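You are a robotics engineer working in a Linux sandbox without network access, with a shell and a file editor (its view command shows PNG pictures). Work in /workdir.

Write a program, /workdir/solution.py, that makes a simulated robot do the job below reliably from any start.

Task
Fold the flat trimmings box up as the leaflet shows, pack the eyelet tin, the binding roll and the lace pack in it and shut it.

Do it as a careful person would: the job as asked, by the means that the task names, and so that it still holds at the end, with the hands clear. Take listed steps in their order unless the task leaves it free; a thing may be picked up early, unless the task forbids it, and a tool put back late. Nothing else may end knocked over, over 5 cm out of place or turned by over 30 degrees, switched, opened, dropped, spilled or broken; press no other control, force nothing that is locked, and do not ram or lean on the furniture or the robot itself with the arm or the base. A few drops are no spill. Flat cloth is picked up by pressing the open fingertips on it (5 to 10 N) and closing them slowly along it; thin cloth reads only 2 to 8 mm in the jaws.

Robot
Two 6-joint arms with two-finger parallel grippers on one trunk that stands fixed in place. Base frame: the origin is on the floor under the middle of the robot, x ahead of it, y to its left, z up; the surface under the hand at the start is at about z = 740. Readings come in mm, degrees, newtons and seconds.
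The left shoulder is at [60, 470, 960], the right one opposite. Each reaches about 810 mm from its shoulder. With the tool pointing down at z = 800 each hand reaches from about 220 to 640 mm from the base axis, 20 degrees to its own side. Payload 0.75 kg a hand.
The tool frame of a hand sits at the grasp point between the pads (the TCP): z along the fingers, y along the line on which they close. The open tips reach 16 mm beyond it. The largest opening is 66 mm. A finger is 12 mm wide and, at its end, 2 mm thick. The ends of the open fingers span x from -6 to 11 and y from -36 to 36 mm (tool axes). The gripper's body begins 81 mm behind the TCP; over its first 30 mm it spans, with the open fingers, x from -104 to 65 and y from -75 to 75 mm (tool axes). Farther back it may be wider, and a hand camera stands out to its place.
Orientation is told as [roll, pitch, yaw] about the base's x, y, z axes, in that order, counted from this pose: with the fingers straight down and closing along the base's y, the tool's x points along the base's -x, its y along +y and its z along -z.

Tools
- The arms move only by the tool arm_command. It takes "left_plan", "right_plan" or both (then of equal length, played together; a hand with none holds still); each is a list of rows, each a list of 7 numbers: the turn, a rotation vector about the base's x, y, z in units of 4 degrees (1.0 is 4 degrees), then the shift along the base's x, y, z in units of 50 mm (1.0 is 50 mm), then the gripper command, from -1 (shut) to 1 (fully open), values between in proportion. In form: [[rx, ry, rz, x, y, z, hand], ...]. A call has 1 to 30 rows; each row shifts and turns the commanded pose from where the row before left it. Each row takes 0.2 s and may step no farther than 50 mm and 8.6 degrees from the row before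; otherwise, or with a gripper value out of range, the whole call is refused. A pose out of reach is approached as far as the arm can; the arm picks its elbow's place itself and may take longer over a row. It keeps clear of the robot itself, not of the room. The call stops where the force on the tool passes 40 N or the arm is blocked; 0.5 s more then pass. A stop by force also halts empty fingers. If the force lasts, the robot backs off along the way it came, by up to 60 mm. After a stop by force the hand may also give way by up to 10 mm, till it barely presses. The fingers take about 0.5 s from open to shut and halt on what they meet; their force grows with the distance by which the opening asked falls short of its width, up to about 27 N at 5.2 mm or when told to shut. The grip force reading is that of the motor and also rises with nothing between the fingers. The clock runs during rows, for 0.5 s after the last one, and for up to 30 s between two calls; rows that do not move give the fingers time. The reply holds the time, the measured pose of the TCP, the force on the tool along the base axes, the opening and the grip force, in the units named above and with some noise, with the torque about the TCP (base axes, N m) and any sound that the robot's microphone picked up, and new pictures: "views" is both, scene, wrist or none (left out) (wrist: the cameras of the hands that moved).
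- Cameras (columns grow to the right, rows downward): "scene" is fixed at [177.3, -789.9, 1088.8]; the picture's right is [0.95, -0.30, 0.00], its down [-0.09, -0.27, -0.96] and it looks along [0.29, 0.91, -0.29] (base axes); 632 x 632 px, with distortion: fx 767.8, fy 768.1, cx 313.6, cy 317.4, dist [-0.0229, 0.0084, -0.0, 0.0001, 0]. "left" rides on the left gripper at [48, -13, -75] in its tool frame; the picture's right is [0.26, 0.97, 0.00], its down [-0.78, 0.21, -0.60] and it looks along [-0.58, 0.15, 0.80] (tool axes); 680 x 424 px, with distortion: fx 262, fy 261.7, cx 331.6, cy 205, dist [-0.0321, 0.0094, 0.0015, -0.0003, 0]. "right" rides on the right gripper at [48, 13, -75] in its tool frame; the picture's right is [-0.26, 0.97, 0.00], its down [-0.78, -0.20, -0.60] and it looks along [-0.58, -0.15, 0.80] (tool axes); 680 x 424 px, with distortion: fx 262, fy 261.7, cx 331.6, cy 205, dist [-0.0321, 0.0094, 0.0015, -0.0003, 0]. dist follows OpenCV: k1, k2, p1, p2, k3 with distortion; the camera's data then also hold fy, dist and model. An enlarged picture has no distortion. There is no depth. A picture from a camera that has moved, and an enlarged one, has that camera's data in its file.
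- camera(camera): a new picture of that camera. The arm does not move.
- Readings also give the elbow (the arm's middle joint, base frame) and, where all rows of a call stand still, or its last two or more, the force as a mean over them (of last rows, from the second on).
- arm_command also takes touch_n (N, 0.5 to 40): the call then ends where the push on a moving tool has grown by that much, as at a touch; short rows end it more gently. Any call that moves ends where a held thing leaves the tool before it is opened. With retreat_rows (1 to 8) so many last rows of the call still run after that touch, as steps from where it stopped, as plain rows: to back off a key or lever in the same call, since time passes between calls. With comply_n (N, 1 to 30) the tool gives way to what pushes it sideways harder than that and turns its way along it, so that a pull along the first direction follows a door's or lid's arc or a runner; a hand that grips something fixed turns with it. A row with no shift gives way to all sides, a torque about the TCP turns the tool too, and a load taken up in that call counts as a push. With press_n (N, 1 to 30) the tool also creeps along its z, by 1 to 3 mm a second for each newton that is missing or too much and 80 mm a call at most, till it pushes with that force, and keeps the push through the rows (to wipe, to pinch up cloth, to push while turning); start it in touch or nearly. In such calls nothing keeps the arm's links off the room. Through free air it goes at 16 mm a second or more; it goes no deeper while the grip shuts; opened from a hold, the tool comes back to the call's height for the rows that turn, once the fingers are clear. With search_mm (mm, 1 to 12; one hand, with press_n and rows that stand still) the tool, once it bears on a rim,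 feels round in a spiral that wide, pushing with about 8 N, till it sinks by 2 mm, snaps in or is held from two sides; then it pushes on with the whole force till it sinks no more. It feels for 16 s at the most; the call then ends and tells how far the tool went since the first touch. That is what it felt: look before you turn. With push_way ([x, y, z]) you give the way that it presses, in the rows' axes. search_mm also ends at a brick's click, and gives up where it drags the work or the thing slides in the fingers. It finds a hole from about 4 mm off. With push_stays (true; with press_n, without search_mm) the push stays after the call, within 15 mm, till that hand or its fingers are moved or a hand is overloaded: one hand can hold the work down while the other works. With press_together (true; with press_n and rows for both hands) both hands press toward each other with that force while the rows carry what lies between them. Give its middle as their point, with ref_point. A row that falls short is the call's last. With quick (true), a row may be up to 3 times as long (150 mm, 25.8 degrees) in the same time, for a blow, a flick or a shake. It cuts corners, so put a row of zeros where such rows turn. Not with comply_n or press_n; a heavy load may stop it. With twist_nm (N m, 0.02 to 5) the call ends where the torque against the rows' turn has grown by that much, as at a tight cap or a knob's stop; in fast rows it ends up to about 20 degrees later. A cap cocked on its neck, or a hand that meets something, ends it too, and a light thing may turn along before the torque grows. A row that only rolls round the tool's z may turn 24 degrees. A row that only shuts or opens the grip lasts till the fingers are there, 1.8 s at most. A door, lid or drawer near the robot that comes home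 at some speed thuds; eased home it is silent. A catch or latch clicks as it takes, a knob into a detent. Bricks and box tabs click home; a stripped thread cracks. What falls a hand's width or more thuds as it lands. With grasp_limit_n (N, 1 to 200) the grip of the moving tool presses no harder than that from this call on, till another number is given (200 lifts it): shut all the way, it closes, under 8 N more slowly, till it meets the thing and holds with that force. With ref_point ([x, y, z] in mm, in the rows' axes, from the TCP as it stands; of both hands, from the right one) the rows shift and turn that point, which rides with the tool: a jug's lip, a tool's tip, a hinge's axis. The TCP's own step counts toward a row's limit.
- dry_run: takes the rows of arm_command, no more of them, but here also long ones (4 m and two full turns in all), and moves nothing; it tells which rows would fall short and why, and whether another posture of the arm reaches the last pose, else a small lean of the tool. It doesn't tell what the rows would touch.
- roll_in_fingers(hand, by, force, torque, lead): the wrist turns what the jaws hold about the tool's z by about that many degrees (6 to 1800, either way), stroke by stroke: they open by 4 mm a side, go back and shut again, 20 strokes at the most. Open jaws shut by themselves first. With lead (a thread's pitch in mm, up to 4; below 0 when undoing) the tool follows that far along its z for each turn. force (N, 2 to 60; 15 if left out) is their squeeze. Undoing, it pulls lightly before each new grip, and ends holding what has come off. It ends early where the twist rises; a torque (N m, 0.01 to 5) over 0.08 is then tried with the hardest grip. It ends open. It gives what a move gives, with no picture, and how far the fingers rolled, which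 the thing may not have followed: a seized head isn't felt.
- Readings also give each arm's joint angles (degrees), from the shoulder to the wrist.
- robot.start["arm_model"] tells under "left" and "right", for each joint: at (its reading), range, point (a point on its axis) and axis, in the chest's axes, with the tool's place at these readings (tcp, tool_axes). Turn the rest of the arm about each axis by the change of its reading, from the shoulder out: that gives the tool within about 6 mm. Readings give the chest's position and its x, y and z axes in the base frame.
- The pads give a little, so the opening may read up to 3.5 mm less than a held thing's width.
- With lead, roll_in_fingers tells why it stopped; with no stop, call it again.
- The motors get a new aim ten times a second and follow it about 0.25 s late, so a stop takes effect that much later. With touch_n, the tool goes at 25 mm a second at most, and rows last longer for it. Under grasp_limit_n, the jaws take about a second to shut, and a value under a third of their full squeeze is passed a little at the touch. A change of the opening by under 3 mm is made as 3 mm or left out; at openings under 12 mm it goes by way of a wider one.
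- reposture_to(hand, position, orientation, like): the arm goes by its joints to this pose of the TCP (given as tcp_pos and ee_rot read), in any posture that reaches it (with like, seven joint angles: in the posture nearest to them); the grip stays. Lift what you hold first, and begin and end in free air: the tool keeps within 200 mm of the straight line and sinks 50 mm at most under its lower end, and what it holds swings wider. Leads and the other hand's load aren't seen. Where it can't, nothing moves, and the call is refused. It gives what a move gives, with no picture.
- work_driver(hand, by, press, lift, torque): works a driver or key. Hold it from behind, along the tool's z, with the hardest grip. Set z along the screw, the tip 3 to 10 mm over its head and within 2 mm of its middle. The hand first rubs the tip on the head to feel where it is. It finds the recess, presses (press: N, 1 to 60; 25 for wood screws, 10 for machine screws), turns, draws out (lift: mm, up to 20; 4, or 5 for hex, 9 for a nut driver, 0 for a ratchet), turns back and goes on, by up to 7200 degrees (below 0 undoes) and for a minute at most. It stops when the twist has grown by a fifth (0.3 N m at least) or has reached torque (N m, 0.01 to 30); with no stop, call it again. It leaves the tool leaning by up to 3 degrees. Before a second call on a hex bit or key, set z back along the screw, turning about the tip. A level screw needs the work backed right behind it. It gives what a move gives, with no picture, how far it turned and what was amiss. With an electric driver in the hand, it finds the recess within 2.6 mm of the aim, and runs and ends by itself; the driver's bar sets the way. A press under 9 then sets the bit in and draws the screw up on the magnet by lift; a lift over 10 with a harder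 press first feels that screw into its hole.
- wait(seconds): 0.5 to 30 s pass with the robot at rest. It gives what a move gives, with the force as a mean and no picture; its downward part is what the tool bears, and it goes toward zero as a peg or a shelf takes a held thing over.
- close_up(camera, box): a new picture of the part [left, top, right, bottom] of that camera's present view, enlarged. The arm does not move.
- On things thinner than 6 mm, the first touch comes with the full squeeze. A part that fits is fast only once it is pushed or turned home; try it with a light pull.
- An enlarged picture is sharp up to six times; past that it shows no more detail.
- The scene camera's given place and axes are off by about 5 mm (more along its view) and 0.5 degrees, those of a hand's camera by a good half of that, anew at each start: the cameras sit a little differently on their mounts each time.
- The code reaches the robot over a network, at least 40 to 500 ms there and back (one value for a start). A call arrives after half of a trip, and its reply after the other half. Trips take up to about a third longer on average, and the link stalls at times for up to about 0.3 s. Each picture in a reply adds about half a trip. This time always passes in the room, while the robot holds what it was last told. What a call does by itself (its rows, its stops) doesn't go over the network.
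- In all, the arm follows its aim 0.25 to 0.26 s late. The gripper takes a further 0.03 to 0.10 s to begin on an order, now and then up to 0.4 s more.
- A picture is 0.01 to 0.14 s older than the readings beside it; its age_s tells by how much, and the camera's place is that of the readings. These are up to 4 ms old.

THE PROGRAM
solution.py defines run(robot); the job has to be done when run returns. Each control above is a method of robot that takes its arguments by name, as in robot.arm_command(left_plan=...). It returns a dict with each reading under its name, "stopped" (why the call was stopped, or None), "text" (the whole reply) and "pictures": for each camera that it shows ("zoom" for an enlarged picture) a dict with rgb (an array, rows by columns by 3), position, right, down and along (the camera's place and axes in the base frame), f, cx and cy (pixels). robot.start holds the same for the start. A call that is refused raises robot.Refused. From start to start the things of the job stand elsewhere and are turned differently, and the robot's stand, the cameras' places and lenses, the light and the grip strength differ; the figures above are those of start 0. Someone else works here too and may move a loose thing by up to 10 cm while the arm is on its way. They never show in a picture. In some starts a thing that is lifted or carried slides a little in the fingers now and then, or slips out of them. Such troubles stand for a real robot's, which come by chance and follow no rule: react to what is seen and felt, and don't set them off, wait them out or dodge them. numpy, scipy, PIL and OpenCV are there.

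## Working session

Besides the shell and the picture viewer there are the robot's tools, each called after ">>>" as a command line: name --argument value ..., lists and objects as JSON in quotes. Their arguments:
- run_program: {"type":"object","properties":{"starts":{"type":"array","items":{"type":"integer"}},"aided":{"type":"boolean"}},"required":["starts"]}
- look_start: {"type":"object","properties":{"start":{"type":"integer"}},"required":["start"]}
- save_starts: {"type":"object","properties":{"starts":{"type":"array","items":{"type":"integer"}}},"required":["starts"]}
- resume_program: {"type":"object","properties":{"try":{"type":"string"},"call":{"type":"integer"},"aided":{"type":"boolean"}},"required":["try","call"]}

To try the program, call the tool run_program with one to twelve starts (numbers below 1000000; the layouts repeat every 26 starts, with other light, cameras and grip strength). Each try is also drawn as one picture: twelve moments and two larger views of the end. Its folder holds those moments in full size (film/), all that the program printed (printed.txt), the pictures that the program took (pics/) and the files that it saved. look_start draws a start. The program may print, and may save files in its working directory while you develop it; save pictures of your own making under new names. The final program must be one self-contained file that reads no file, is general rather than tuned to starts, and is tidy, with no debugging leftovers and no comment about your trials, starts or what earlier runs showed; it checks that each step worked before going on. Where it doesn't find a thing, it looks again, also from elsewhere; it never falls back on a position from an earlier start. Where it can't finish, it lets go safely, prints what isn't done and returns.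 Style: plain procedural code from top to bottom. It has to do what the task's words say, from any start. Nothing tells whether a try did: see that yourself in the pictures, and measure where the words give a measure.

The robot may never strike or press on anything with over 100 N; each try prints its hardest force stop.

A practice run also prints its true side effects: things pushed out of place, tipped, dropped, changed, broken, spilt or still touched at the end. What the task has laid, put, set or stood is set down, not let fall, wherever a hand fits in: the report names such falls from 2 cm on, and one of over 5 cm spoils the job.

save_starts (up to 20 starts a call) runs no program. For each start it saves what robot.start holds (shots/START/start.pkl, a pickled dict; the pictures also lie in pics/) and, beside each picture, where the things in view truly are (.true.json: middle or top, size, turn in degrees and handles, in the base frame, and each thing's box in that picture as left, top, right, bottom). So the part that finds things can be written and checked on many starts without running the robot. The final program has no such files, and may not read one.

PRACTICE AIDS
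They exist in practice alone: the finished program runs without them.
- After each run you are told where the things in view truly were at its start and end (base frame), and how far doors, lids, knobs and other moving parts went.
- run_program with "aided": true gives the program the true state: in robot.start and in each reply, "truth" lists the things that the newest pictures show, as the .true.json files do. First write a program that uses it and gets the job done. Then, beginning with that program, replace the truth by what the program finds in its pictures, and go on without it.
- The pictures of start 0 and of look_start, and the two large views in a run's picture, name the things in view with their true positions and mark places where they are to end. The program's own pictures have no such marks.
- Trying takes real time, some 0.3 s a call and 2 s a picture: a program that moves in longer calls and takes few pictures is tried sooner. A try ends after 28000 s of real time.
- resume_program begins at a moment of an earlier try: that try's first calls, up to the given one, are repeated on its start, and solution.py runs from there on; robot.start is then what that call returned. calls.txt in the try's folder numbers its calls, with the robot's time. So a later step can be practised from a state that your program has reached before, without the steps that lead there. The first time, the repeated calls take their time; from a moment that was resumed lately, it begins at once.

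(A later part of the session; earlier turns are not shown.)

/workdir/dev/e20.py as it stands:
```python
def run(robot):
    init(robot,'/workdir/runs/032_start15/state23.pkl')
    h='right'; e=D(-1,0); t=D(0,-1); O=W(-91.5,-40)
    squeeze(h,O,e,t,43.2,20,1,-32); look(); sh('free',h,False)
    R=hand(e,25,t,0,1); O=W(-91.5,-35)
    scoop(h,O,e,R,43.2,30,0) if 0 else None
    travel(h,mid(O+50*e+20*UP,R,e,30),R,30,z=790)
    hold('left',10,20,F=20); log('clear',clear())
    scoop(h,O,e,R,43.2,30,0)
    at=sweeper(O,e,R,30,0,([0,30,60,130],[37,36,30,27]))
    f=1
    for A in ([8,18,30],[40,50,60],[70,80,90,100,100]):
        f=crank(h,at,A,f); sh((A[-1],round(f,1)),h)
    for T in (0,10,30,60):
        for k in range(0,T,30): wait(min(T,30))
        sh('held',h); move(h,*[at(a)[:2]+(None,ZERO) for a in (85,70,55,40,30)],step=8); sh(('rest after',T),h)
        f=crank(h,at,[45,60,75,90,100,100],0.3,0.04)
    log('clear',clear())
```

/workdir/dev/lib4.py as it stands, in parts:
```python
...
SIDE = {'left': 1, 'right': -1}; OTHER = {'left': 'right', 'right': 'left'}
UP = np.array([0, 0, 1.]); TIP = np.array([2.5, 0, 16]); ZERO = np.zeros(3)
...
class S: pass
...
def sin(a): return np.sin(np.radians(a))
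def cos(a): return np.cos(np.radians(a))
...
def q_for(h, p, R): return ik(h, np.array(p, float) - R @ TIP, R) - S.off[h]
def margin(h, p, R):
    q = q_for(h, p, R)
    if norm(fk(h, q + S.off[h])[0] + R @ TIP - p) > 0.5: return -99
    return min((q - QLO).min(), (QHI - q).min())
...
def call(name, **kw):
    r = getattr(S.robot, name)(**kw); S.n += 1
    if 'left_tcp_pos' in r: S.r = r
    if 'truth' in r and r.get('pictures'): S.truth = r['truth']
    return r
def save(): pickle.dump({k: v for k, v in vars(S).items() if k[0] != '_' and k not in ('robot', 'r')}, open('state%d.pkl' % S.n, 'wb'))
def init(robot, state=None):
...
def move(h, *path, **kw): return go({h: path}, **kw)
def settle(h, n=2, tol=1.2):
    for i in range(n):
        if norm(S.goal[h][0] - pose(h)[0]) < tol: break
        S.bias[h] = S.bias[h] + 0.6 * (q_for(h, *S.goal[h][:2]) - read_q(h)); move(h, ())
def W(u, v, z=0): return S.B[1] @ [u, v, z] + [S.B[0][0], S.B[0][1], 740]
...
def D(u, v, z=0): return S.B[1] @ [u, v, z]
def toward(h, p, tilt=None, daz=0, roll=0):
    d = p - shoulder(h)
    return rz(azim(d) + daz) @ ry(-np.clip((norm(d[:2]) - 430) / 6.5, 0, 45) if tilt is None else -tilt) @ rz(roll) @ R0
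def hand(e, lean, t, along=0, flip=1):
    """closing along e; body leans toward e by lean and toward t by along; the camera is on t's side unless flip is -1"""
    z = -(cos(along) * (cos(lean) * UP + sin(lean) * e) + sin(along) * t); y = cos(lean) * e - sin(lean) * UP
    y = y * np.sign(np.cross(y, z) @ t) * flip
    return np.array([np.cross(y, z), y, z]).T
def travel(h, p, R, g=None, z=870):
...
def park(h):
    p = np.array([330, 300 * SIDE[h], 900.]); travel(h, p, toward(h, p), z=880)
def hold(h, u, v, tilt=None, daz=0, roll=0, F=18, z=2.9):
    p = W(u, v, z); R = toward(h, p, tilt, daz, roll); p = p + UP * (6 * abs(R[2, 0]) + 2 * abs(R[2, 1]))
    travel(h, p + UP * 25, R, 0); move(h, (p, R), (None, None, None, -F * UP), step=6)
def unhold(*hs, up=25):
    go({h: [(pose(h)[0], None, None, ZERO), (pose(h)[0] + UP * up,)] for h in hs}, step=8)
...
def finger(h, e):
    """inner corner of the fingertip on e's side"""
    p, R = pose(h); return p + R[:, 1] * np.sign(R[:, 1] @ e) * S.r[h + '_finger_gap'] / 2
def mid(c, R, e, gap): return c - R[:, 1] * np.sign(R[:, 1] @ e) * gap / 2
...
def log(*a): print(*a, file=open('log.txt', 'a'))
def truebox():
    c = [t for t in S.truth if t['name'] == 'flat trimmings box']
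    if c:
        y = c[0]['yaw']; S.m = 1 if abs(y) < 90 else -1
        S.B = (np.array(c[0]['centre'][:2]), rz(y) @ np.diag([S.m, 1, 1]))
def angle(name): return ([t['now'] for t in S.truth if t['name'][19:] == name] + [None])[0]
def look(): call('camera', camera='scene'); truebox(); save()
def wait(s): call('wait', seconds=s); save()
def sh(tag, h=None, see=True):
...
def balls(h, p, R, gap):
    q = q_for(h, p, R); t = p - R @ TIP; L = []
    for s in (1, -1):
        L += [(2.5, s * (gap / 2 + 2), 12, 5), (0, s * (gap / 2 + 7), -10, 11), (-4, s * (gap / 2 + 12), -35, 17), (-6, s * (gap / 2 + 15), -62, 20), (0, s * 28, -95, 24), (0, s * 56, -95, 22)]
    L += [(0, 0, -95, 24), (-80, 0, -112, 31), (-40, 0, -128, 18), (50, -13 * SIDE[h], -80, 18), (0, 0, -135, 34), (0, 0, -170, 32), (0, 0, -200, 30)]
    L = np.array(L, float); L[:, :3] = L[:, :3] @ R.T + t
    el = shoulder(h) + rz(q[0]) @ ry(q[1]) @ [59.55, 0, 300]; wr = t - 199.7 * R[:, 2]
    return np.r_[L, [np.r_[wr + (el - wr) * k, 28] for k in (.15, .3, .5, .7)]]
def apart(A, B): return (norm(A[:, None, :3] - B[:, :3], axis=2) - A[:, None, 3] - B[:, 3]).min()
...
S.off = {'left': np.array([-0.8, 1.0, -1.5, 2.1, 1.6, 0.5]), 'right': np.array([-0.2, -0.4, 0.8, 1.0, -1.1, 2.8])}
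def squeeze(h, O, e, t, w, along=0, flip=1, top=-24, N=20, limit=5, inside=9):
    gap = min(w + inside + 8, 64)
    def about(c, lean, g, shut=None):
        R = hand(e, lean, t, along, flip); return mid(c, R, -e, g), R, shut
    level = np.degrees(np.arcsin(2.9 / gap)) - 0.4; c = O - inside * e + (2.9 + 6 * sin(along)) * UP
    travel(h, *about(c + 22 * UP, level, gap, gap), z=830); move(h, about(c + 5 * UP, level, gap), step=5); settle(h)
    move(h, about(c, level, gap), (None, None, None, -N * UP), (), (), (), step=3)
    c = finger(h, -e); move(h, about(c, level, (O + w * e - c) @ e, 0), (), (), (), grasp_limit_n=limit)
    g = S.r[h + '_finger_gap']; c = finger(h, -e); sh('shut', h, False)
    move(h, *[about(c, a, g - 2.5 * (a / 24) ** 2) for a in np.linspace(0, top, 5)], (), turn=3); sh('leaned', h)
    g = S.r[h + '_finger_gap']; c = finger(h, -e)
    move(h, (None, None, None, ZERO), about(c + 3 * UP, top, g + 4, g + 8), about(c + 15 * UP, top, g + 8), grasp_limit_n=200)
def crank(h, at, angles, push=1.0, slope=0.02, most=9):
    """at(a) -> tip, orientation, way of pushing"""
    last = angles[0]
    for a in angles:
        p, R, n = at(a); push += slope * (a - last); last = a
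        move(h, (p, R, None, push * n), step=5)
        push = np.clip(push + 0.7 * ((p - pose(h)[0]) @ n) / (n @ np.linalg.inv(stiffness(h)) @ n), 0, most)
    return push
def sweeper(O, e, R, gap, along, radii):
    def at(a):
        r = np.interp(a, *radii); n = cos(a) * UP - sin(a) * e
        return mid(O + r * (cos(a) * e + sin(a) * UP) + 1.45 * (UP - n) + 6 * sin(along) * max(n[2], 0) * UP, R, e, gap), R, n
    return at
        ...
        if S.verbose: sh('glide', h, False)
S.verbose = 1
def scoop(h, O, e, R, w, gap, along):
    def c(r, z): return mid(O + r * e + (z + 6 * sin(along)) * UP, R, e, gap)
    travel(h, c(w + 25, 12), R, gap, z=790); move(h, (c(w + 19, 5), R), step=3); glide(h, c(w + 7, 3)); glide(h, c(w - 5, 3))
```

>>> resume_program --try "032_start15" --call 23 --aided true

```text
start 15: the program ran to its end; ended at 234 s after 73 calls; force stops 0; side effects: trim box is still touched; picture: runs/035_start15/film.png
truly, at the start (base frame, mm): flat trimmings box middle [474.0, -16.0, 741.0], turned -10.0 degrees; eyelet tin middle [379.0, 342.0, 748.0], turned -113.0 degrees; flat trimmings box inside top [475.0, -15.0, 743.0], turned -10.0 degrees; binding roll middle [629.0, 287.0, 748.0], turned 77.0 degrees; lace pack middle [426.0, -299.0, 748.0], turned 54.0 degrees; flat trimmings box lid flap middle [517.0, 238.0, 741.0], turned to 0.0 degrees (shut 90.0, open 0.0); flat trimmings box left lid wing middle [402.0, 177.0, 741.0], turned to 0.0 degrees (shut 90.0, open 0.0); flat trimmings box left front ear middle [348.0, -89.0, 741.0], turned to -0.0 degrees (shut 90.0, open 0.0); flat trimmings box lid middle [504.0, 158.0, 741.0], turned to 0.0 degrees (shut 90.0, open 0.0); flat trimmings box left side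 middle [363.0, 2.0, 741.0], turned to 0.0 degrees (shut 90.0, open 0.0); flat trimmings box front wall middle [459.0, -106.0, 741.0], turned to -0.0 degrees (shut 90.0, open 0.0); flat trimmings box wall top middle [455.0, -130.0, 741.0], turned to -0.0 degrees (shut 90.0, open 0.0); flat trimmings box inner wall middle [451.0, -154.0, 741.0], turned to 0.0 degrees (shut 90.0, open 0.0); flat trimmings box left back ear middle [378.0, 91.0, 741.0], turned to 0.0 degrees (shut 90.0, open 0.0); flat trimmings box back wall middle [489.0, 73.0, 741.0], turned to -0.0 degrees (shut 90.0, open 0.0); flat trimmings box right lid wing middle [606.0, 143.0, 741.0], turned to 0.0 degrees (shut 90.0, open 0.0)
truly, at the end (base frame, mm): flat trimmings box middle [420.0, -10.0, 741.0], turned 26.0 degrees; eyelet tin middle [379.0, 342.0, 748.0], turned -113.0 degrees; flat trimmings box inside top [419.0, -8.0, 743.0], turned 26.0 degrees; binding roll middle [629.0, 287.0, 748.0], turned 77.0 degrees; lace pack middle [426.0, -299.0, 748.0], turned 54.0 degrees; flat trimmings box left side middle [318.0, -60.0, 742.0], turned to 0.7 degrees (shut 90.0, open 0.0); flat trimmings box back wall middle [380.0, 72.0, 741.0], turned to 0.1 degrees (shut 90.0, open 0.0); flat trimmings box left front ear middle [359.0, -143.0, 742.0], turned to 0.1 degrees (shut 90.0, open 0.0); flat trimmings box right side middle [521.0, 40.0, 742.0], turned to 0.2 degrees (shut 90.0, open 0.0); flat trimmings box front wall middle [460.0, -91.0, 742.0], turned to 0.1 degrees (shut 90.0, open 0.0); flat trimmings box right back ear middle [481.0, 121.0, 742.0], turned to 0.3 degrees (shut 90.0, open 0.0); flat trimmings box wall top middle [471.0, -114.0, 742.0], turned to -0.0 degrees (shut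 90.0, open 0.0); flat trimmings box left back ear middle [279.0, 21.0, 742.0], turned to 0.0 degrees (shut 90.0, open 0.0); flat trimmings box inner wall middle [481.0, -136.0, 742.0], turned to -0.0 degrees (shut 90.0, open 0.0); flat trimmings box lid middle [342.0, 148.0, 742.0], turned to -0.1 degrees (shut 90.0, open 0.0); flat trimmings box right front ear middle [562.0, -43.0, 742.0], turned to 0.2 degrees (shut 90.0, open 0.0)
truly, parts that move: flat trimmings box lid flap turns from 90 (shut) to 0 (open) degrees: 0 at the start, 0 to 0 on the way, -0 at the end; flat trimmings box left lid wing turns from 90 (shut) to 0 (open) degrees: 0 at the start, 0 to 0 on the way, -0 at the end; flat trimmings box left front ear turns from 90 (shut) to 0 (open) degrees: -0 at the start, -0 to 0.1 on the way, 0.1 at the end; flat trimmings box lid turns from 90 (shut) to 0 (open) degrees: 0 at the start, -0.1 to 0 on the way, -0.1 at the end; flat trimmings box left side turns from 90 (shut) to 0 (open) degrees: 0 at the start, 0 to 0.8 on the way, 0.7 at the end; flat trimmings box front wall turns from 90 (shut) to 0 (open) degrees: -0 at the start, -0 to 0.2 on the way, 0.1 at the end; flat trimmings box wall top turns from 90 (shut) to 0 (open) degrees: -0 at the start, -0 to -0 on the way, -0 at the end; flat trimmings box inner wall turns from 90 (shut) to 0 (open) degrees: 0 at the start, 0 to 0 on the way, -0 at the end
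```

```bash
cd /workdir; cat $(ls -d runs/* | tail -1)/log.txt | sed 's/array//g;s/np.float64//g'
```

```text
28 shut r [-138.   -41.6    2.1] [-83.6 -40.8   4.5] err [-2.2 -0.4 -0.3] g 54.5 4.2  [433   8 741  29   0]
30 leaned r [-92.5 -40.   12.5] [-80.4 -39.7   5.1] err [ 1.1 -4.2 -9. ] g 14.2 0.1  [423  -7 742  27   0]
32 free r [-95. -40.  31.] [-76.5 -39.1  19.2] err [-2.   0.2 -0.9] g 22.0 0.2  [419 -11 742  26   0]
clear 71
38 glide r [-149.6  -38.7    4. ] [-122.4  -37.2   16.6] err [ 0.  -0.6 -0.4] g 30.0 0.1  [419 -11 742  26   0]
39 glide r [-145.1  -37.4    4.4] [-118.   -35.9   17.1] err [0.5 0.5 0.7] g 30.0 0.1  [419 -11 742  26   0]
40 glide r [-142.2  -37.6    3.2] [-115.1  -36.    15.9] err [-0.6  0.1  0.2] g 30.0 0.1  [419 -11 742  26   0]
41 glide r [-136.1  -36.9    2.5] [-108.9  -35.5   15.1] err [-0.5  0.4 -0.5] g 30.0 0.0  [419 -11 742  26   0]
42 glide r [-135.5  -36.5    1. ] [-107.4  -34.9   13.8] err [-5.4  0.6 -1.9] g 31.0 1.9  [419 -11 742  26   0]
46 (30, (0.9)) r [-122.3  -38.9   18.9] [-95.2 -37.6  31.8] err [ 2.4 -1.8  0.9] g 30.0 0.1  [420 -10 741  26   0]
50 (60, (0.4)) r [-108.8  -37.7   26.9] [-81.7 -36.5  39.8] err [ 0.3 -1.5  0.3] g 30.0 0.0  [420 -10 741  26   0]
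56 (100, (0.0)) r [-87.9 -38.   30.3] [-60.8 -36.8  43.2] err [ 1.5 -2.9  0.8] g 30.0 0.1  [420 -10 741  26   0]
57 held r [-87.9 -38.   30.3] [-60.8 -36.8  43.2] err [ 1.5 -2.9  0.8] g 30.0 0.1  [420 -10 741  26   0]
59 ('rest after', 0) r [-125.4  -39.4   15.8] [-98.3 -38.   28.5] err [-0.7 -2.3 -2.4] g 30.0 0.1  [420 -10 741  26   0]
67 held r [-87.9 -35.8  29.5] [-60.8 -34.6  42.3] err [ 1.4 -0.6  0. ] g 30.0 0.0  [420 -10 741  26   0]
69 ('rest after', 10) r [-126.3  -39.4   16.9] [-99.1 -38.   29.6] err [-1.6 -2.3 -1.3] g 30.0 0.1  [420 -10 741  26   0]
77 held r [-88.1 -36.8  28.2] [-61.  -35.5  41. ] err [ 1.2 -1.5 -1.3] g 30.0 0.1  [420 -10 741  26   0]
79 ('rest after', 30) r [-124.   -39.1   16.2] [-96.8 -37.6  28.9] err [ 0.7 -1.9 -2. ] g 30.0 0.1  [420 -10 741  26   0]
88 held r [-88.1 -35.9  27.7] [-60.9 -34.6  40.5] err [ 1.3 -0.7 -1.8] g 30.0 0.0  [420 -10 741  26   0]
90 ('rest after', 60) r [-125.5  -39.2   16.1] [-98.4 -37.8  28.8] err [-0.8 -2.1 -2.1] g 30.0 0.2  [420 -10 741  26   0]
clear 39
```

```bash
cd /workdir/dev; python3 - <<'E'
s=open('lib4.py').read()
a=s.index('def squeeze('); b=s.index('def crank(')
s=s[:a]+'''def squeeze(h, O, e, t, w, along=0, flip=1, top=-24, N=18, limit=6):
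    gap = w + 20
    def about(c, lean, g, shut=None):
        R = hand(e, lean, t, along, flip); return mid(c, R, -e, g), R, shut
    level = np.degrees(np.arcsin(2.9 / gap)) - 0.5; c = O - 13 * e + (2.9 + 6 * sin(along)) * UP
    travel(h, *about(c + 22 * UP, level, gap, gap), z=830); move(h, about(c + 5 * UP, level, gap), step=5); settle(h)
    move(h, about(c, level, gap), (None, None, None, -N * UP), (), (), step=3); sh('pressed', h, False)
    c = finger(h, -e)
    move(h, *[about(c + e * max(0, d - 7) * 0.6, level + 0.04 * d, gap - min(d, 7 + (d - 7) * 0.6), gap - d) for d in (3.5, 7, 10.5, 14)], (), ()); sh('closed', h, False)
    move(h, (None, None, 0), (), (), grasp_limit_n=limit)
    g = S.r[h + '_finger_gap']; c = finger(h, -e); sh('shut', h, False)
    move(h, *[about(c, a, g - 2.5 * (a / 24) ** 2) for a in np.linspace(0, top, 5)], (), turn=3); sh('leaned', h)
    g = S.r[h + '_finger_gap']; c = finger(h, -e)
    move(h, (None, None, None, ZERO), about(c + 3 * UP, top, g + 4, g + 8), about(c + 15 * UP, top, g + 8), grasp_limit_n=200)
    return g > w - 4
'''+s[b:]
s=s.replace("S.verbose = 1","S.verbose = 0")
open('lib4.py','w').write(s)
s=open('e20.py').read()
s=s.replace("O=W(-91.5,-40)","O=W(-91.5,-48)").replace("    squeeze(h,O,e,t,43.2,20,1,-32);","    assert squeeze(h,O,e,t,43.2,20,1,-32);")
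open('e20.py','w').write(s)
E
cat lib4.py e20.py > ../solution.py
```

```text
(no output)
```

>>> resume_program --try "032_start15" --call 23 --aided true

```text
start 15: the program ran to its end; ended at 241 s after 74 calls; force stops 0; side effects: trim box is still touched; trim box left side is still touched; picture: runs/036_start15/film.png
truly, at the start (base frame, mm): flat trimmings box middle [474.0, -16.0, 741.0], turned -10.0 degrees; eyelet tin middle [379.0, 342.0, 748.0], turned -113.0 degrees; flat trimmings box inside top [475.0, -15.0, 743.0], turned -10.0 degrees; binding roll middle [629.0, 287.0, 748.0], turned 77.0 degrees; lace pack middle [426.0, -299.0, 748.0], turned 54.0 degrees; flat trimmings box lid flap middle [517.0, 238.0, 741.0], turned to 0.0 degrees (shut 90.0, open 0.0); flat trimmings box left lid wing middle [402.0, 177.0, 741.0], turned to 0.0 degrees (shut 90.0, open 0.0); flat trimmings box left front ear middle [348.0, -89.0, 741.0], turned to -0.0 degrees (shut 90.0, open 0.0); flat trimmings box lid middle [504.0, 158.0, 741.0], turned to 0.0 degrees (shut 90.0, open 0.0); flat trimmings box left side middle [363.0, 2.0, 741.0], turned to 0.0 degrees (shut 90.0, open 0.0); flat trimmings box front wall middle [459.0, -106.0, 741.0], turned to -0.0 degrees (shut 90.0, open 0.0); flat trimmings box wall top middle [455.0, -130.0, 741.0], turned to -0.0 degrees (shut 90.0, open 0.0); flat trimmings box inner wall middle [451.0, -154.0, 741.0], turned to 0.0 degrees (shut 90.0, open 0.0); flat trimmings box left back ear middle [378.0, 91.0, 741.0], turned to 0.0 degrees (shut 90.0, open 0.0); flat trimmings box back wall middle [489.0, 73.0, 741.0], turned to -0.0 degrees (shut 90.0, open 0.0); flat trimmings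 box right lid wing middle [606.0, 143.0, 741.0], turned to 0.0 degrees (shut 90.0, open 0.0)
truly, at the end (base frame, mm): flat trimmings box middle [434.0, 7.0, 741.0], turned 29.0 degrees; eyelet tin middle [379.0, 342.0, 748.0], turned -113.0 degrees; binding roll middle [629.0, 287.0, 748.0], turned 77.0 degrees; lace pack middle [426.0, -299.0, 748.0], turned 54.0 degrees; flat trimmings box left side middle [356.0, -35.0, 763.0], turned to 99.1 degrees (shut 90.0, open 0.0); flat trimmings box left front ear middle [401.0, -117.0, 763.0], turned to 0.1 degrees (shut 90.0, open 0.0); flat trimmings box back wall middle [390.0, 87.0, 742.0], turned to 0.2 degrees (shut 90.0, open 0.0); flat trimmings box right side middle [533.0, 61.0, 742.0], turned to 0.1 degrees (shut 90.0, open 0.0); flat trimmings box front wall middle [477.0, -73.0, 742.0], turned to 0.1 degrees (shut 90.0, open 0.0); flat trimmings box left back ear middle [313.0, 44.0, 763.0], turned to 0.1 degrees (shut 90.0, open 0.0); flat trimmings box right back ear middle [490.0, 140.0, 742.0], turned to 0.2 degrees (shut 90.0, open 0.0); flat trimmings box wall top middle [489.0, -95.0, 742.0], turned to -0.0 degrees (shut 90.0, open 0.0); flat trimmings box inner wall middle [501.0, -116.0, 742.0], turned to -0.0 degrees (shut 90.0, open 0.0); flat trimmings box lid middle [349.0, 162.0, 742.0], turned to -0.2 degrees (shut 90.0, open 0.0); flat trimmings box right front ear middle [577.0, -20.0, 742.0], turned to 0.0 degrees (shut 90.0, open 0.0); flat trimmings box right lid wing middle [438.0, 213.0, 742.0], turned to 0.1 degrees (shut 90.0, open 0.0)
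truly, parts that move: flat trimmings box lid flap turns from 90 (shut) to 0 (open) degrees: 0 at the start, 0 to 0 on the way, -0 at the end; flat trimmings box left lid wing turns from 90 (shut) to 0 (open) degrees: 0 at the start, 0 to 0 on the way, -0 at the end; flat trimmings box left front ear turns from 90 (shut) to 0 (open) degrees: -0 at the start, -0 to 0.1 on the way, 0.1 at the end; flat trimmings box lid turns from 90 (shut) to 0 (open) degrees: 0 at the start, -0.2 to 0 on the way, -0.2 at the end; flat trimmings box left side turns from 90 (shut) to 0 (open) degrees: 0 at the start, 0 to 103.7 on the way, 99.1 at the end; flat trimmings box front wall turns from 90 (shut) to 0 (open) degrees: -0 at the start, -0 to 0.2 on the way, 0.1 at the end; flat trimmings box wall top turns from 90 (shut) to 0 (open) degrees: -0 at the start, -0 to -0 on the way, -0 at the end; flat trimmings box inner wall turns from 90 (shut) to 0 (open) degrees: 0 at the start, 0 to 0 on the way, -0 at the end
```

```bash
cd /workdir; cat $(ls -d runs/* | tail -1)/log.txt | sed 's/array//g;s/np.float64//g' | grep -v glide
```

```text
27 pressed r [-141.1  -48.3    2. ] [-77.7 -48.    4.8] err [ 0.7 -0.2 -0.4] g 63.4 0.1  [433   8 741  29   0]
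28 closed r [-136.2  -48.6    1.8] [-84.  -47.9   4.4] err [-2.2 -0.3 -0.5] g 52.2 7.2  [433   8 741  29   0]
29 shut r [-136.2  -48.6    1.8] [-84.  -47.9   4.4] err [-2.2 -0.3 -0.5] g 52.2 7.5  [433   8 741  29   0]
31 leaned r [-122.3  -46.9   29.9] [-79.9 -45.9   4.8] err [1.8 1.1 0.4] g 49.3 4.5 ls=42 [432   7 741  29   0]
33 free r [-127.4  -46.9   49.6] [-79.2 -45.9  19.3] err [ 0.5 -0.  -0.6] g 57.0 0.2 ls=16 [433   6 742  28   0]
clear 69
47 (30, (3.4)) r [-124.   -35.5   16. ] [-96.1 -34.9  28.8] err [-0.2  0.1 -2.2] g 30.7 1.4 ls=36 [433   6 741  28   0]
51 (60, (3.6)) r [-106.1  -34.9   28.8] [-78.  -34.3  42.2] err [2.1 0.4 2.4] g 31.2 1.9 ls=66 [433   6 741  28   0]
57 (100, (1.1)) r [-87.6 -35.4  30.4] [-60.  -34.9  43.2] err [1.1 0.4 0.9] g 30.4 0.3 ls=102 [433   7 741  28   0]
58 held r [-87.6 -35.4  30.4] [-60.  -34.9  43.2] err [1.1 0.4 0.9] g 30.4 0.3 ls=102 [433   7 741  28   0]
60 ('rest after', 0) r [-123.7  -37.    16.2] [-96.5 -36.6  29. ] err [ 0.2 -0.6 -1.9] g 30.0 0.2 ls=54 [433   7 741  28   0]
68 held r [-86.  -35.7  29.7] [-58.6 -35.1  42.7] err [2.6 0.2 0.3] g 30.4 1.2 ls=104 [433   7 741  28   0]
70 ('rest after', 10) r [-124.3  -36.4   16.3] [-97.1 -35.9  28.8] err [-0.4  0.1 -2. ] g 30.0 0.1 ls=60 [433   7 741  28   0]
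78 held r [-87.5 -34.   29.1] [-60.1 -34.1  42. ] err [ 1.7  0.2 -0.4] g 30.2 0.3 ls=102 [433   7 741  29   0]
80 ('rest after', 30) r [-125.9  -34.3   16.3] [-98.6 -34.2  28.8] err [-1.3  0.  -2. ] g 30.0 0.1 ls=60 [433   7 741  29   0]
89 held r [-91.9 -33.5  28.7] [-64.2 -33.5  41.4] err [-1.7  0.3 -0.9] g 30.5 0.6 ls=94 [434   7 741  29   0]
91 ('rest after', 60) r [-125.7  -33.8   16.8] [-98.5 -33.8  29.5] err [-0.3 -0.  -1.4] g 30.0 0.0 ls=60 [434   7 741  29   0]
clear 36
```

```bash
cd /workdir/dev; cat >> lib4.py <<'E'
def room(h, p, R, gap=0):
    if margin(h, p, R) < -50: return -50
    q = q_for(h, p, R); mine = balls(h, p, R, gap); o = OTHER[h]; body = mine[12:]
    return min(65 - q[1], q[4] - 17, 120 - q[4], 168 - abs(q[5]), 168 - abs(q[3]), (apart(mine, balls(o, *S.goal[o][:2], S.gap[o])) - 8) / 2, (body[:, 2] - body[:, 3]).min() - 760)
def choose(h, poses, options, enough=4):
    scores = [min(room(h, *x) for x in poses(*o)) for o in options]
    k = int(np.argmax(np.minimum(scores, enough))); log('choose', options[k], round(scores[k], 1)); return options[k]
def fold_side(h, s, spot, top=131):
    e = D(s, 0); t = D(0, s); v = -48 if s < 0 else 25
    if abs(angle(sname(s, 'side'))) < 8:
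        O = W(91.5 * s, v)
        along, flip = choose(h, lambda a, f: [(O + 15 * e + 12 * UP, hand(e, l, t, a, f), 60) for l in (3, -28)], [(a, 1) for a in (10, 15, 20, 25, 30)])
        assert squeeze(h, O, e, t, 43.2, along, flip, -28); look()
    O = W(91.5 * s, v * 0.7); travel(h, O + 70 * e + 60 * UP, hand(e, 20, t, 0 if s < 0 else 35), 30, z=800)
    hold(OTHER[h], *spot, F=20)
    rad = ([0, 30, 60, 130], [37, 36, 30, 27])
    lean, along, flip = choose(h, lambda l, a, f: [(mid(O + 68 * e + 8 * UP, hand(e, l, t, a, f), e, 30), hand(e, l, t, a, f), 30)] + [sweeper(O, e, hand(e, l, t, a, f), 30, a, rad)(x)[:2] + (30,) for x in (10, 90, top)], [(l, a, f) for l in (25, 20) for a in (0, 10, -10, 20, 25, 30, 35, 40) for f in (1, -1)])
    R = hand(e, lean, t, along, flip); scoop(h, O, e, R, 43.2, 30, abs(along))
    at = sweeper(O, e, R, 30, abs(along), rad)
    f = crank(h, at, [8, 18, 30, 45, 60, 75, 90, 105, 118, top - 4, top, top]); wait(6); sh(('top', round(f, 1)), h)
    move(h, *[at(a)[:2] + (None, ZERO) for a in (110, 90, 70)], (at(70)[0] + 30 * UP,), step=8); unhold(OTHER[h]); park(h); look(); sh('rest', None, False)
def sname(s, what): return ('left ' if s * S.m < 0 else 'right ') + what
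def fold_ear(h, s, end, top=135):
    th = angle(sname(s, 'side')); up = D(s * cos(th), 0, sin(th)); inw = D(-s * sin(th), 0, cos(th)); out = D(0, end)
    O = W(91.5 * s, 65.7 * end, 1.45); name = sname(s, 'front ear' if end < 0 else 'back ear')
    def at(a, R):
        n = cos(a) * inw - sin(a) * out
        return O + 36 * up + 30 * (cos(a) * out + sin(a) * inw) - 9.5 * n + R[:, 2] * 14, R, n
    tilt, roll = choose(h, lambda tl, r: [at(a, toward(h, O, tl, 0, r))[:2] for a in (-15, 45, 90, top)], [(tl, r) for tl in (0, 10, 15, 20, 25, 30, 35, 40) for r in (0, 60, -60, 90, -90, 120, -120)])
    R = toward(h, O, tilt, 0, roll); a0 = (angle(name) or 0) - 15
    travel(h, at(a0, R)[0] + 35 * UP, R, 0, z=830); move(h, at(a0, R)[:2], step=8)
    f = crank(h, lambda a: at(a, R), [a for a in (10, 30, 50, 70, 90, 110) if a > a0] + [top - 8, top, top], 0.3, 0.007, 4); wait(5); sh(('top', round(f, 1)), h)
    move(h, *[at(a, R)[:2] + (None, ZERO) for a in (110, 90, 70)], (at(70, R)[0] + 35 * UP,), step=8); sh('rest', h)
E
cat > e21.py <<'E'
def run(robot):
    init(robot,'/workdir/runs/036_start15/state33.pkl'); truebox()
    fold_side('right',-1,(10,20))
    park('left'); look()
    fold_side('left',1,(-10,-20))
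    hold('left',10,30,F=18)
    fold_ear('right',-1,-1); fold_ear('right',1,-1); unhold('left'); park('left')
    hold('right',0,-25,F=18)
    fold_ear('left',-1,1); fold_ear('left',1,1); park('left'); unhold('right'); park('right'); sh('ears')
E
cat lib4.py e21.py > ../solution.py
```

```text
(no output)
```

>>> resume_program --try "036_start15" --call 33 --aided true

```text
start 15: the program crashed; ended at 122 s after 30 calls; force stops 0; side effects: none; picture: runs/037_start15/film.png
truly, at the start (base frame, mm): flat trimmings box middle [474.0, -16.0, 741.0], turned -10.0 degrees; eyelet tin middle [379.0, 342.0, 748.0], turned -113.0 degrees; flat trimmings box inside top [475.0, -15.0, 743.0], turned -10.0 degrees; binding roll middle [629.0, 287.0, 748.0], turned 77.0 degrees; lace pack middle [426.0, -299.0, 748.0], turned 54.0 degrees; flat trimmings box lid flap middle [517.0, 238.0, 741.0], turned to 0.0 degrees (shut 90.0, open 0.0); flat trimmings box left lid wing middle [402.0, 177.0, 741.0], turned to 0.0 degrees (shut 90.0, open 0.0); flat trimmings box left front ear middle [348.0, -89.0, 741.0], turned to -0.0 degrees (shut 90.0, open 0.0); flat trimmings box lid middle [504.0, 158.0, 741.0], turned to 0.0 degrees (shut 90.0, open 0.0); flat trimmings box left side middle [363.0, 2.0, 741.0], turned to 0.0 degrees (shut 90.0, open 0.0); flat trimmings box front wall middle [459.0, -106.0, 741.0], turned to -0.0 degrees (shut 90.0, open 0.0); flat trimmings box wall top middle [455.0, -130.0, 741.0], turned to -0.0 degrees (shut 90.0, open 0.0); flat trimmings box inner wall middle [451.0, -154.0, 741.0], turned to 0.0 degrees (shut 90.0, open 0.0); flat trimmings box left back ear middle [378.0, 91.0, 741.0], turned to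 0.0 degrees (shut 90.0, open 0.0); flat trimmings box back wall middle [489.0, 73.0, 741.0], turned to -0.0 degrees (shut 90.0, open 0.0); flat trimmings box right lid wing middle [606.0, 143.0, 741.0], turned to 0.0 degrees (shut 90.0, open 0.0)
truly, at the end (base frame, mm): flat trimmings box middle [434.0, 5.0, 742.0], turned 28.0 degrees; eyelet tin middle [379.0, 342.0, 748.0], turned -113.0 degrees; flat trimmings box inside top [433.0, 7.0, 743.0], turned 28.0 degrees; binding roll middle [629.0, 287.0, 748.0], turned 77.0 degrees; lace pack middle [426.0, -299.0, 748.0], turned 54.0 degrees; flat trimmings box lid flap middle [311.0, 232.0, 741.0], turned to -0.0 degrees (shut 90.0, open 0.0); flat trimmings box right lid wing middle [439.0, 212.0, 742.0], turned to 0.1 degrees (shut 90.0, open 0.0); flat trimmings box lid middle [350.0, 160.0, 742.0], turned to -0.0 degrees (shut 90.0, open 0.0); flat trimmings box left front ear middle [393.0, -122.0, 762.0], turned to -0.0 degrees (shut 90.0, open 0.0); flat trimmings box left lid wing middle [258.0, 114.0, 742.0], turned to -0.0 degrees (shut 90.0, open 0.0); flat trimmings box back wall middle [391.0, 85.0, 742.0], turned to -0.0 degrees (shut 90.0, open 0.0); flat trimmings box right back ear middle [490.0, 138.0, 742.0], turned to 0.1 degrees (shut 90.0, open 0.0); flat trimmings box left side middle [349.0, -41.0, 763.0], turned to 76.9 degrees (shut 90.0, open 0.0); flat trimmings box left back ear middle [306.0, 39.0, 762.0], turned to -0.0 degrees (shut 90.0, open 0.0); flat trimmings box inner wall middle [501.0, -118.0, 742.0], turned to -0.0 degrees (shut 90.0, open 0.0); flat trimmings box wall top middle [489.0, -96.0, 742.0], turned to -0.0 degrees (shut 90.0, open 0.0)
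truly, parts that move: flat trimmings box lid flap turns from 90 (shut) to 0 (open) degrees: 0 at the start, 0 to 0 on the way, -0 at the end; flat trimmings box left lid wing turns from 90 (shut) to 0 (open) degrees: 0 at the start, 0 to 0 on the way, -0 at the end; flat trimmings box left front ear turns from 90 (shut) to 0 (open) degrees: -0 at the start, -0 to 0.1 on the way, -0 at the end; flat trimmings box lid turns from 90 (shut) to 0 (open) degrees: 0 at the start, -0.1 to 0 on the way, -0 at the end; flat trimmings box left side turns from 90 (shut) to 0 (open) degrees: 0 at the start, 0 to 132.4 on the way, 76.9 at the end; flat trimmings box front wall turns from 90 (shut) to 0 (open) degrees: -0 at the start, -0 to 0.2 on the way, 0.1 at the end; flat trimmings box wall top turns from 90 (shut) to 0 (open) degrees: -0 at the start, -0 to -0 on the way, -0 at the end; flat trimmings box inner wall turns from 90 (shut) to 0 (open) degrees: 0 at the start, 0 to 0 on the way, -0 at the end
Traceback (most recent call last):
  File "solution.py", line 268, in run
    fold_side('left',1,(-10,-20))
    ~~~~~~~~~^^^^^^^^^^^^^^^^^^^^
  File "solution.py", line 240, in fold_side
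    if abs(angle(sname(s, 'side'))) < 8:
       ~~~^^^^^^^^^^^^^^^^^^^^^^^^^
TypeError: bad operand type for abs(): 'NoneType'
```

```bash
cd /workdir; cat $(ls -d runs/* | tail -1)/log.txt | sed 's/array//g;s/np.float64//g' | grep -v glide
```

```text
choose (25, 0, 1) 4.9
57 ('top', (0.8)) r [-74.2 -32.9  22.5] [-47.1 -33.   35.2] err [ 0.6  0.6 -0.3] g 29.9 0.1 ls=131 [433   6 741  28   0]
61 rest ls=77 [434   5 742  28   0]
```

```bash
cd /workdir/dev; python3 - <<'E'
s=open('lib4.py').read()
s=s.replace("S.truth = r['truth']\n","S.truth = list({t['name']: t for t in S.truth + r['truth']}.values())\n")
s=s.replace("+ [None])[0]","+ [0])[0]")
s=s.replace("p = np.array([330, 300 * SIDE[h], 900.]); travel(h, p, toward(h, p), z=880)","p = np.array([380, 330 * SIDE[h], 930.]); travel(h, p, toward(h, p), z=870)")
open('lib4.py','w').write(s)
s=open('e21.py').read()
s=s.replace("036_start15/state33","037_start15/state61").replace("    fold_side('right',-1,(10,20))\n","")
open('e21.py','w').write(s)
E
cat lib4.py e21.py > ../solution.py
```

```text
(no output)
```

>>> resume_program --try "037_start15" --call 61 --aided true

```text
start 15: the program crashed; ended at 145 s after 12 calls; force stops 0; side effects: none; picture: runs/038_start15/film.png
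truly, at the start (base frame, mm): flat trimmings box middle [474.0, -16.0, 741.0], turned -10.0 degrees; eyelet tin middle [379.0, 342.0, 748.0], turned -113.0 degrees; flat trimmings box inside top [475.0, -15.0, 743.0], turned -10.0 degrees; binding roll middle [629.0, 287.0, 748.0], turned 77.0 degrees; lace pack middle [426.0, -299.0, 748.0], turned 54.0 degrees; flat trimmings box lid flap middle [517.0, 238.0, 741.0], turned to 0.0 degrees (shut 90.0, open 0.0); flat trimmings box left lid wing middle [402.0, 177.0, 741.0], turned to 0.0 degrees (shut 90.0, open 0.0); flat trimmings box left front ear middle [348.0, -89.0, 741.0], turned to -0.0 degrees (shut 90.0, open 0.0); flat trimmings box lid middle [504.0, 158.0, 741.0], turned to 0.0 degrees (shut 90.0, open 0.0); flat trimmings box left side middle [363.0, 2.0, 741.0], turned to 0.0 degrees (shut 90.0, open 0.0); flat trimmings box front wall middle [459.0, -106.0, 741.0], turned to -0.0 degrees (shut 90.0, open 0.0); flat trimmings box wall top middle [455.0, -130.0, 741.0], turned to -0.0 degrees (shut 90.0, open 0.0); flat trimmings box inner wall middle [451.0, -154.0, 741.0], turned to 0.0 degrees (shut 90.0, open 0.0); flat trimmings box left back ear middle [378.0, 91.0, 741.0], turned to 0.0 degrees (shut 90.0, open 0.0); flat trimmings box back wall middle [489.0, 73.0, 741.0], turned to -0.0 degrees (shut 90.0, open 0.0); flat trimmings box right lid wing middle [606.0, 143.0, 741.0], turned to 0.0 degrees (shut 90.0, open 0.0)
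truly, at the end (base frame, mm): flat trimmings box middle [442.0, 13.0, 741.0], turned 29.0 degrees; eyelet tin middle [379.0, 342.0, 748.0], turned -113.0 degrees; flat trimmings box inside top [441.0, 15.0, 743.0], turned 29.0 degrees; binding roll middle [629.0, 287.0, 748.0], turned 77.0 degrees; lace pack middle [426.0, -299.0, 748.0], turned 54.0 degrees; flat trimmings box right side middle [541.0, 69.0, 742.0], turned to 0.2 degrees (shut 90.0, open 0.0); flat trimmings box right back ear middle [496.0, 147.0, 742.0], turned to 0.1 degrees (shut 90.0, open 0.0); flat trimmings box back wall middle [398.0, 92.0, 742.0], turned to 0.0 degrees (shut 90.0, open 0.0); flat trimmings box right front ear middle [586.0, -12.0, 742.0], turned to 0.3 degrees (shut 90.0, open 0.0); flat trimmings box front wall middle [487.0, -66.0, 742.0], turned to 0.3 degrees (shut 90.0, open 0.0); flat trimmings box right lid wing middle [444.0, 220.0, 742.0], turned to 0.1 degrees (shut 90.0, open 0.0); flat trimmings box wall top middle [499.0, -88.0, 742.0], turned to -0.0 degrees (shut 90.0, open 0.0); flat trimmings box lid middle [356.0, 167.0, 742.0], turned to -0.0 degrees (shut 90.0, open 0.0); flat trimmings box left side middle [358.0, -34.0, 763.0], turned to 76.7 degrees (shut 90.0, open 0.0); flat trimmings box left back ear middle [314.0, 44.0, 762.0], turned to -0.0 degrees (shut 90.0, open 0.0); flat trimmings box inner wall middle [511.0, -109.0, 742.0], turned to -0.0 degrees (shut 90.0, open 0.0)
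truly, parts that move: flat trimmings box lid flap turns from 90 (shut) to 0 (open) degrees: 0 at the start, 0 to 0 on the way, -0 at the end; flat trimmings box left lid wing turns from 90 (shut) to 0 (open) degrees: 0 at the start, 0 to 0 on the way, -0 at the end; flat trimmings box left front ear turns from 90 (shut) to 0 (open) degrees: -0 at the start, -0 to 0.1 on the way, -0 at the end; flat trimmings box lid turns from 90 (shut) to 0 (open) degrees: 0 at the start, -0.1 to 0 on the way, -0 at the end; flat trimmings box left side turns from 90 (shut) to 0 (open) degrees: 0 at the start, 0 to 132.4 on the way, 76.7 at the end; flat trimmings box front wall turns from 90 (shut) to 0 (open) degrees: -0 at the start, -0 to 0.3 on the way, 0.3 at the end; flat trimmings box wall top turns from 90 (shut) to 0 (open) degrees: -0 at the start, -0 to -0 on the way, -0 at the end; flat trimmings box inner wall turns from 90 (shut) to 0 (open) degrees: 0 at the start, 0 to 0 on the way, -0 at the end
Traceback (most recent call last):
  File "solution.py", line 267, in run
    fold_side('left',1,(-10,-20))
    ~~~~~~~~~^^^^^^^^^^^^^^^^^^^^
  File "solution.py", line 243, in fold_side
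    assert squeeze(h, O, e, t, 43.2, along, flip, -28); look()
           ~~~~~~~^^^^^^^^^^^^^^^^^^^^^^^^^^^^^^^^^^^^
AssertionError
```

```bash
cd /workdir; cat $(ls -d runs/* | tail -1)/log.txt | sed 's/array//g;s/np.float64//g' | grep -v glide
```

```text
choose (10, 1) 6.1
68 pressed l [141.9  26.8  -0.2] [78.7 26.2  2.2] err [ 0.2  1.5 -1.8] g 63.2 0.0 ls=77 [434   5 742  28   0]
69 closed l [132.4  26.5  -0.2] [79.  26.1  2.2] err [-3.2  0.1  0.1] g 53.4 8.0 ls=77 [434   5 742  28   0]
70 shut l [132.3  26.5  -0.2] [79.  26.1  2.3] err [-3.3  0.1  0.1] g 53.4 6.2 ls=77 [434   5 742  28   0]
72 leaned l [78.8 24.2  3.2]  err [-15.9   1.8 -10.9] g 0.0 3.4 ls=77 [439  10 741  29   0]
```

```bash
cd /workdir/dev; python3 - <<'E'
s=open('lib4.py').read()
a=s.index('def squeeze('); b=s.index('def crank(')
s=s[:a]+'''def squeeze(h, O, e, t, w, along=0, flip=1, top=-24, N=18, limit=6):
    gap = w + 20
    def about(c, lean, g, shut=None):
        R = hand(e, lean, t, along, flip); return mid(c, R, -e, g), R, shut
    c = O - 13 * e + (2.9 + 6 * sin(along)) * UP; high = c + (gap * sin(7) - 2.9) * UP
    travel(h, *about(high + 22 * UP, 7, gap, gap), z=830); move(h, about(high + 5 * UP, 7, gap), step=5); settle(h)
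    move(h, about(high, 7, gap), (None, None, None, -10 * UP), (), (), step=3); table = finger(h, e)[2]
    move(h, about(c, 2.6, gap), about(c, -2, gap), (None, None, None, -N * UP), (), turn=2.5); c = finger(h, -e)
    level = -2 + np.degrees((finger(h, e)[2] - table) / gap); log('level', level, table, c[2])
    move(h, about(c, level, gap), (), turn=2.5); sh('pressed', h, False)
    move(h, *[about(c + e * max(0, d - 7) * 0.6, level + 0.04 * d, gap - min(d, 7 + (d - 7) * 0.6), gap - d) for d in (3.5, 7, 10.5, 14)], (), ()); sh('closed', h, False)
    move(h, (None, None, 0), (), (), grasp_limit_n=limit)
    g = S.r[h + '_finger_gap']; c = finger(h, -e); sh('shut', h, False)
    for a in np.linspace(0, top, 5): move(h, about(c, a, g - 2.5 * (a / 24) ** 2), turn=3, views='wrist'); sh('leaned', h, False)
    g = S.r[h + '_finger_gap']; c = finger(h, -e)
    move(h, (None, None, None, ZERO), about(c + 3 * UP, top, g + 4, g + 8), about(c + 15 * UP, top, g + 8), grasp_limit_n=200)
    return g > w - 4
'''+s[b:]
open('lib4.py','w').write(s)
E
cat lib4.py e21.py > ../solution.py
```

```text
(no output)
```

>>> resume_program --try "037_start15" --call 61 --aided true

```text
start 15: the program crashed; ended at 152 s after 17 calls; force stops 0; side effects: none; picture: runs/039_start15/film.png
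truly, at the start (base frame, mm): flat trimmings box middle [474.0, -16.0, 741.0], turned -10.0 degrees; eyelet tin middle [379.0, 342.0, 748.0], turned -113.0 degrees; flat trimmings box inside top [475.0, -15.0, 743.0], turned -10.0 degrees; binding roll middle [629.0, 287.0, 748.0], turned 77.0 degrees; lace pack middle [426.0, -299.0, 748.0], turned 54.0 degrees; flat trimmings box lid flap middle [517.0, 238.0, 741.0], turned to 0.0 degrees (shut 90.0, open 0.0); flat trimmings box left lid wing middle [402.0, 177.0, 741.0], turned to 0.0 degrees (shut 90.0, open 0.0); flat trimmings box left front ear middle [348.0, -89.0, 741.0], turned to -0.0 degrees (shut 90.0, open 0.0); flat trimmings box lid middle [504.0, 158.0, 741.0], turned to 0.0 degrees (shut 90.0, open 0.0); flat trimmings box left side middle [363.0, 2.0, 741.0], turned to 0.0 degrees (shut 90.0, open 0.0); flat trimmings box front wall middle [459.0, -106.0, 741.0], turned to -0.0 degrees (shut 90.0, open 0.0); flat trimmings box wall top middle [455.0, -130.0, 741.0], turned to -0.0 degrees (shut 90.0, open 0.0); flat trimmings box inner wall middle [451.0, -154.0, 741.0], turned to 0.0 degrees (shut 90.0, open 0.0); flat trimmings box left back ear middle [378.0, 91.0, 741.0], turned to 0.0 degrees (shut 90.0, open 0.0); flat trimmings box back wall middle [489.0, 73.0, 741.0], turned to -0.0 degrees (shut 90.0, open 0.0); flat trimmings box right lid wing middle [606.0, 143.0, 741.0], turned to 0.0 degrees (shut 90.0, open 0.0)
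truly, at the end (base frame, mm): flat trimmings box middle [445.0, 14.0, 742.0], turned 29.0 degrees; eyelet tin middle [379.0, 342.0, 748.0], turned -113.0 degrees; flat trimmings box inside top [444.0, 16.0, 743.0], turned 29.0 degrees; binding roll middle [629.0, 287.0, 748.0], turned 77.0 degrees; lace pack middle [426.0, -299.0, 748.0], turned 54.0 degrees; flat trimmings box right side middle [543.0, 70.0, 743.0], turned to 3.8 degrees (shut 90.0, open 0.0); flat trimmings box right back ear middle [499.0, 148.0, 743.0], turned to 0.1 degrees (shut 90.0, open 0.0); flat trimmings box back wall middle [400.0, 93.0, 742.0], turned to 0.0 degrees (shut 90.0, open 0.0); flat trimmings box right front ear middle [589.0, -11.0, 743.0], turned to 0.0 degrees (shut 90.0, open 0.0); flat trimmings box front wall middle [489.0, -65.0, 742.0], turned to 0.1 degrees (shut 90.0, open 0.0); flat trimmings box right lid wing middle [447.0, 221.0, 742.0], turned to 0.1 degrees (shut 90.0, open 0.0); flat trimmings box wall top middle [502.0, -87.0, 742.0], turned to -0.0 degrees (shut 90.0, open 0.0); flat trimmings box lid middle [358.0, 168.0, 742.0], turned to -0.0 degrees (shut 90.0, open 0.0); flat trimmings box left side middle [361.0, -33.0, 763.0], turned to 76.8 degrees (shut 90.0, open 0.0); flat trimmings box inner wall middle [514.0, -108.0, 742.0], turned to -0.0 degrees (shut 90.0, open 0.0); flat trimmings box left back ear middle [317.0, 45.0, 762.0], turned to -0.0 degrees (shut 90.0, open 0.0)
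truly, parts that move: flat trimmings box lid flap turns from 90 (shut) to 0 (open) degrees: 0 at the start, 0 to 0 on the way, -0 at the end; flat trimmings box left lid wing turns from 90 (shut) to 0 (open) degrees: 0 at the start, 0 to 0 on the way, -0 at the end; flat trimmings box left front ear turns from 90 (shut) to 0 (open) degrees: -0 at the start, -0 to -0 on the way, -0 at the end; flat trimmings box lid turns from 90 (shut) to 0 (open) degrees: 0 at the start, -0.1 to 0 on the way, -0 at the end; flat trimmings box left side turns from 90 (shut) to 0 (open) degrees: 0 at the start, 0 to 76.9 on the way, 76.8 at the end; flat trimmings box front wall turns from 90 (shut) to 0 (open) degrees: -0 at the start, -0 to 0.1 on the way, 0.1 at the end; flat trimmings box wall top turns from 90 (shut) to 0 (open) degrees: -0 at the start, -0 to -0 on the way, -0 at the end; flat trimmings box inner wall turns from 90 (shut) to 0 (open) degrees: 0 at the start, 0 to 0 on the way, -0 at the end
Traceback (most recent call last):
  File "solution.py", line 269, in run
    fold_side('left',1,(-10,-20))
    ~~~~~~~~~^^^^^^^^^^^^^^^^^^^^
  File "solution.py", line 245, in fold_side
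    assert squeeze(h, O, e, t, 43.2, along, flip, -28); look()
           ~~~~~~~^^^^^^^^^^^^^^^^^^^^^^^^^^^^^^^^^^^^
AssertionError
```

```bash
cd /workdir; cat $(ls -d runs/* | tail -1)/log.txt | sed 's/array//g;s/np.float64//g' | grep -v glide
```

```text
choose (10, 1) 6.1
level 1.7601615505219637 740.1334010634323 742.5283321826851
70 pressed l [141.5  27.1   0.1] [78.4 26.2  2.3] err [ 0.1  0.6 -0.4] g 63.2 0.1 ls=77 [434   5 742  28   0]
71 closed l [132.1  26.8  -0. ] [79.6 26.3  2.4] err [-2.6  0.5 -0.3] g 52.6 8.0 ls=77 [434   5 742  28   0]
72 shut l [132.1  26.8  -0. ] [79.6 26.3  2.4] err [-2.6  0.5 -0.3] g 52.5 7.4 ls=77 [434   5 742  28   0]
73 leaned l [132.2  26.7   2.4] [79.8 26.2  2.7] err [0.1 0.2 0.1] g 52.4 6.7 ls=77 rs=3 [434   5 741  28   0]
74 leaned l [131.4  26.8   8.6] [79.7 26.2  2.8] err [-0.   0.3  0.1] g 52.1 6.7 ls=77 rs=11 [434   5 741  28   0]
75 leaned l [129.4  25.8  14.9] [79.3 25.1  3.2] err [0.1 0.1 0.4] g 51.5 5.4 ls=77 rs=20 [434   6 741  28   0]
76 leaned l [96.1 23.9  9.2] [79.7 24.1  3.3] err [-11.2   1.6  -5.2] g 17.5 0.0 ls=77 rs=4 [437   9 741  29   0]
77 leaned l [80.5 24.3  3.2]  err [ -8.5   4.4 -10.7] g 0.0 2.8 ls=77 rs=4 [444  14 741  30   0]
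```

```bash
cd /workdir/dev; sed -i 's/top=-24, N=18, limit=6/top=-24, N=20, limit=10/' lib4.py; cat lib4.py e21.py > ../solution.py
```

```text
(no output)
```

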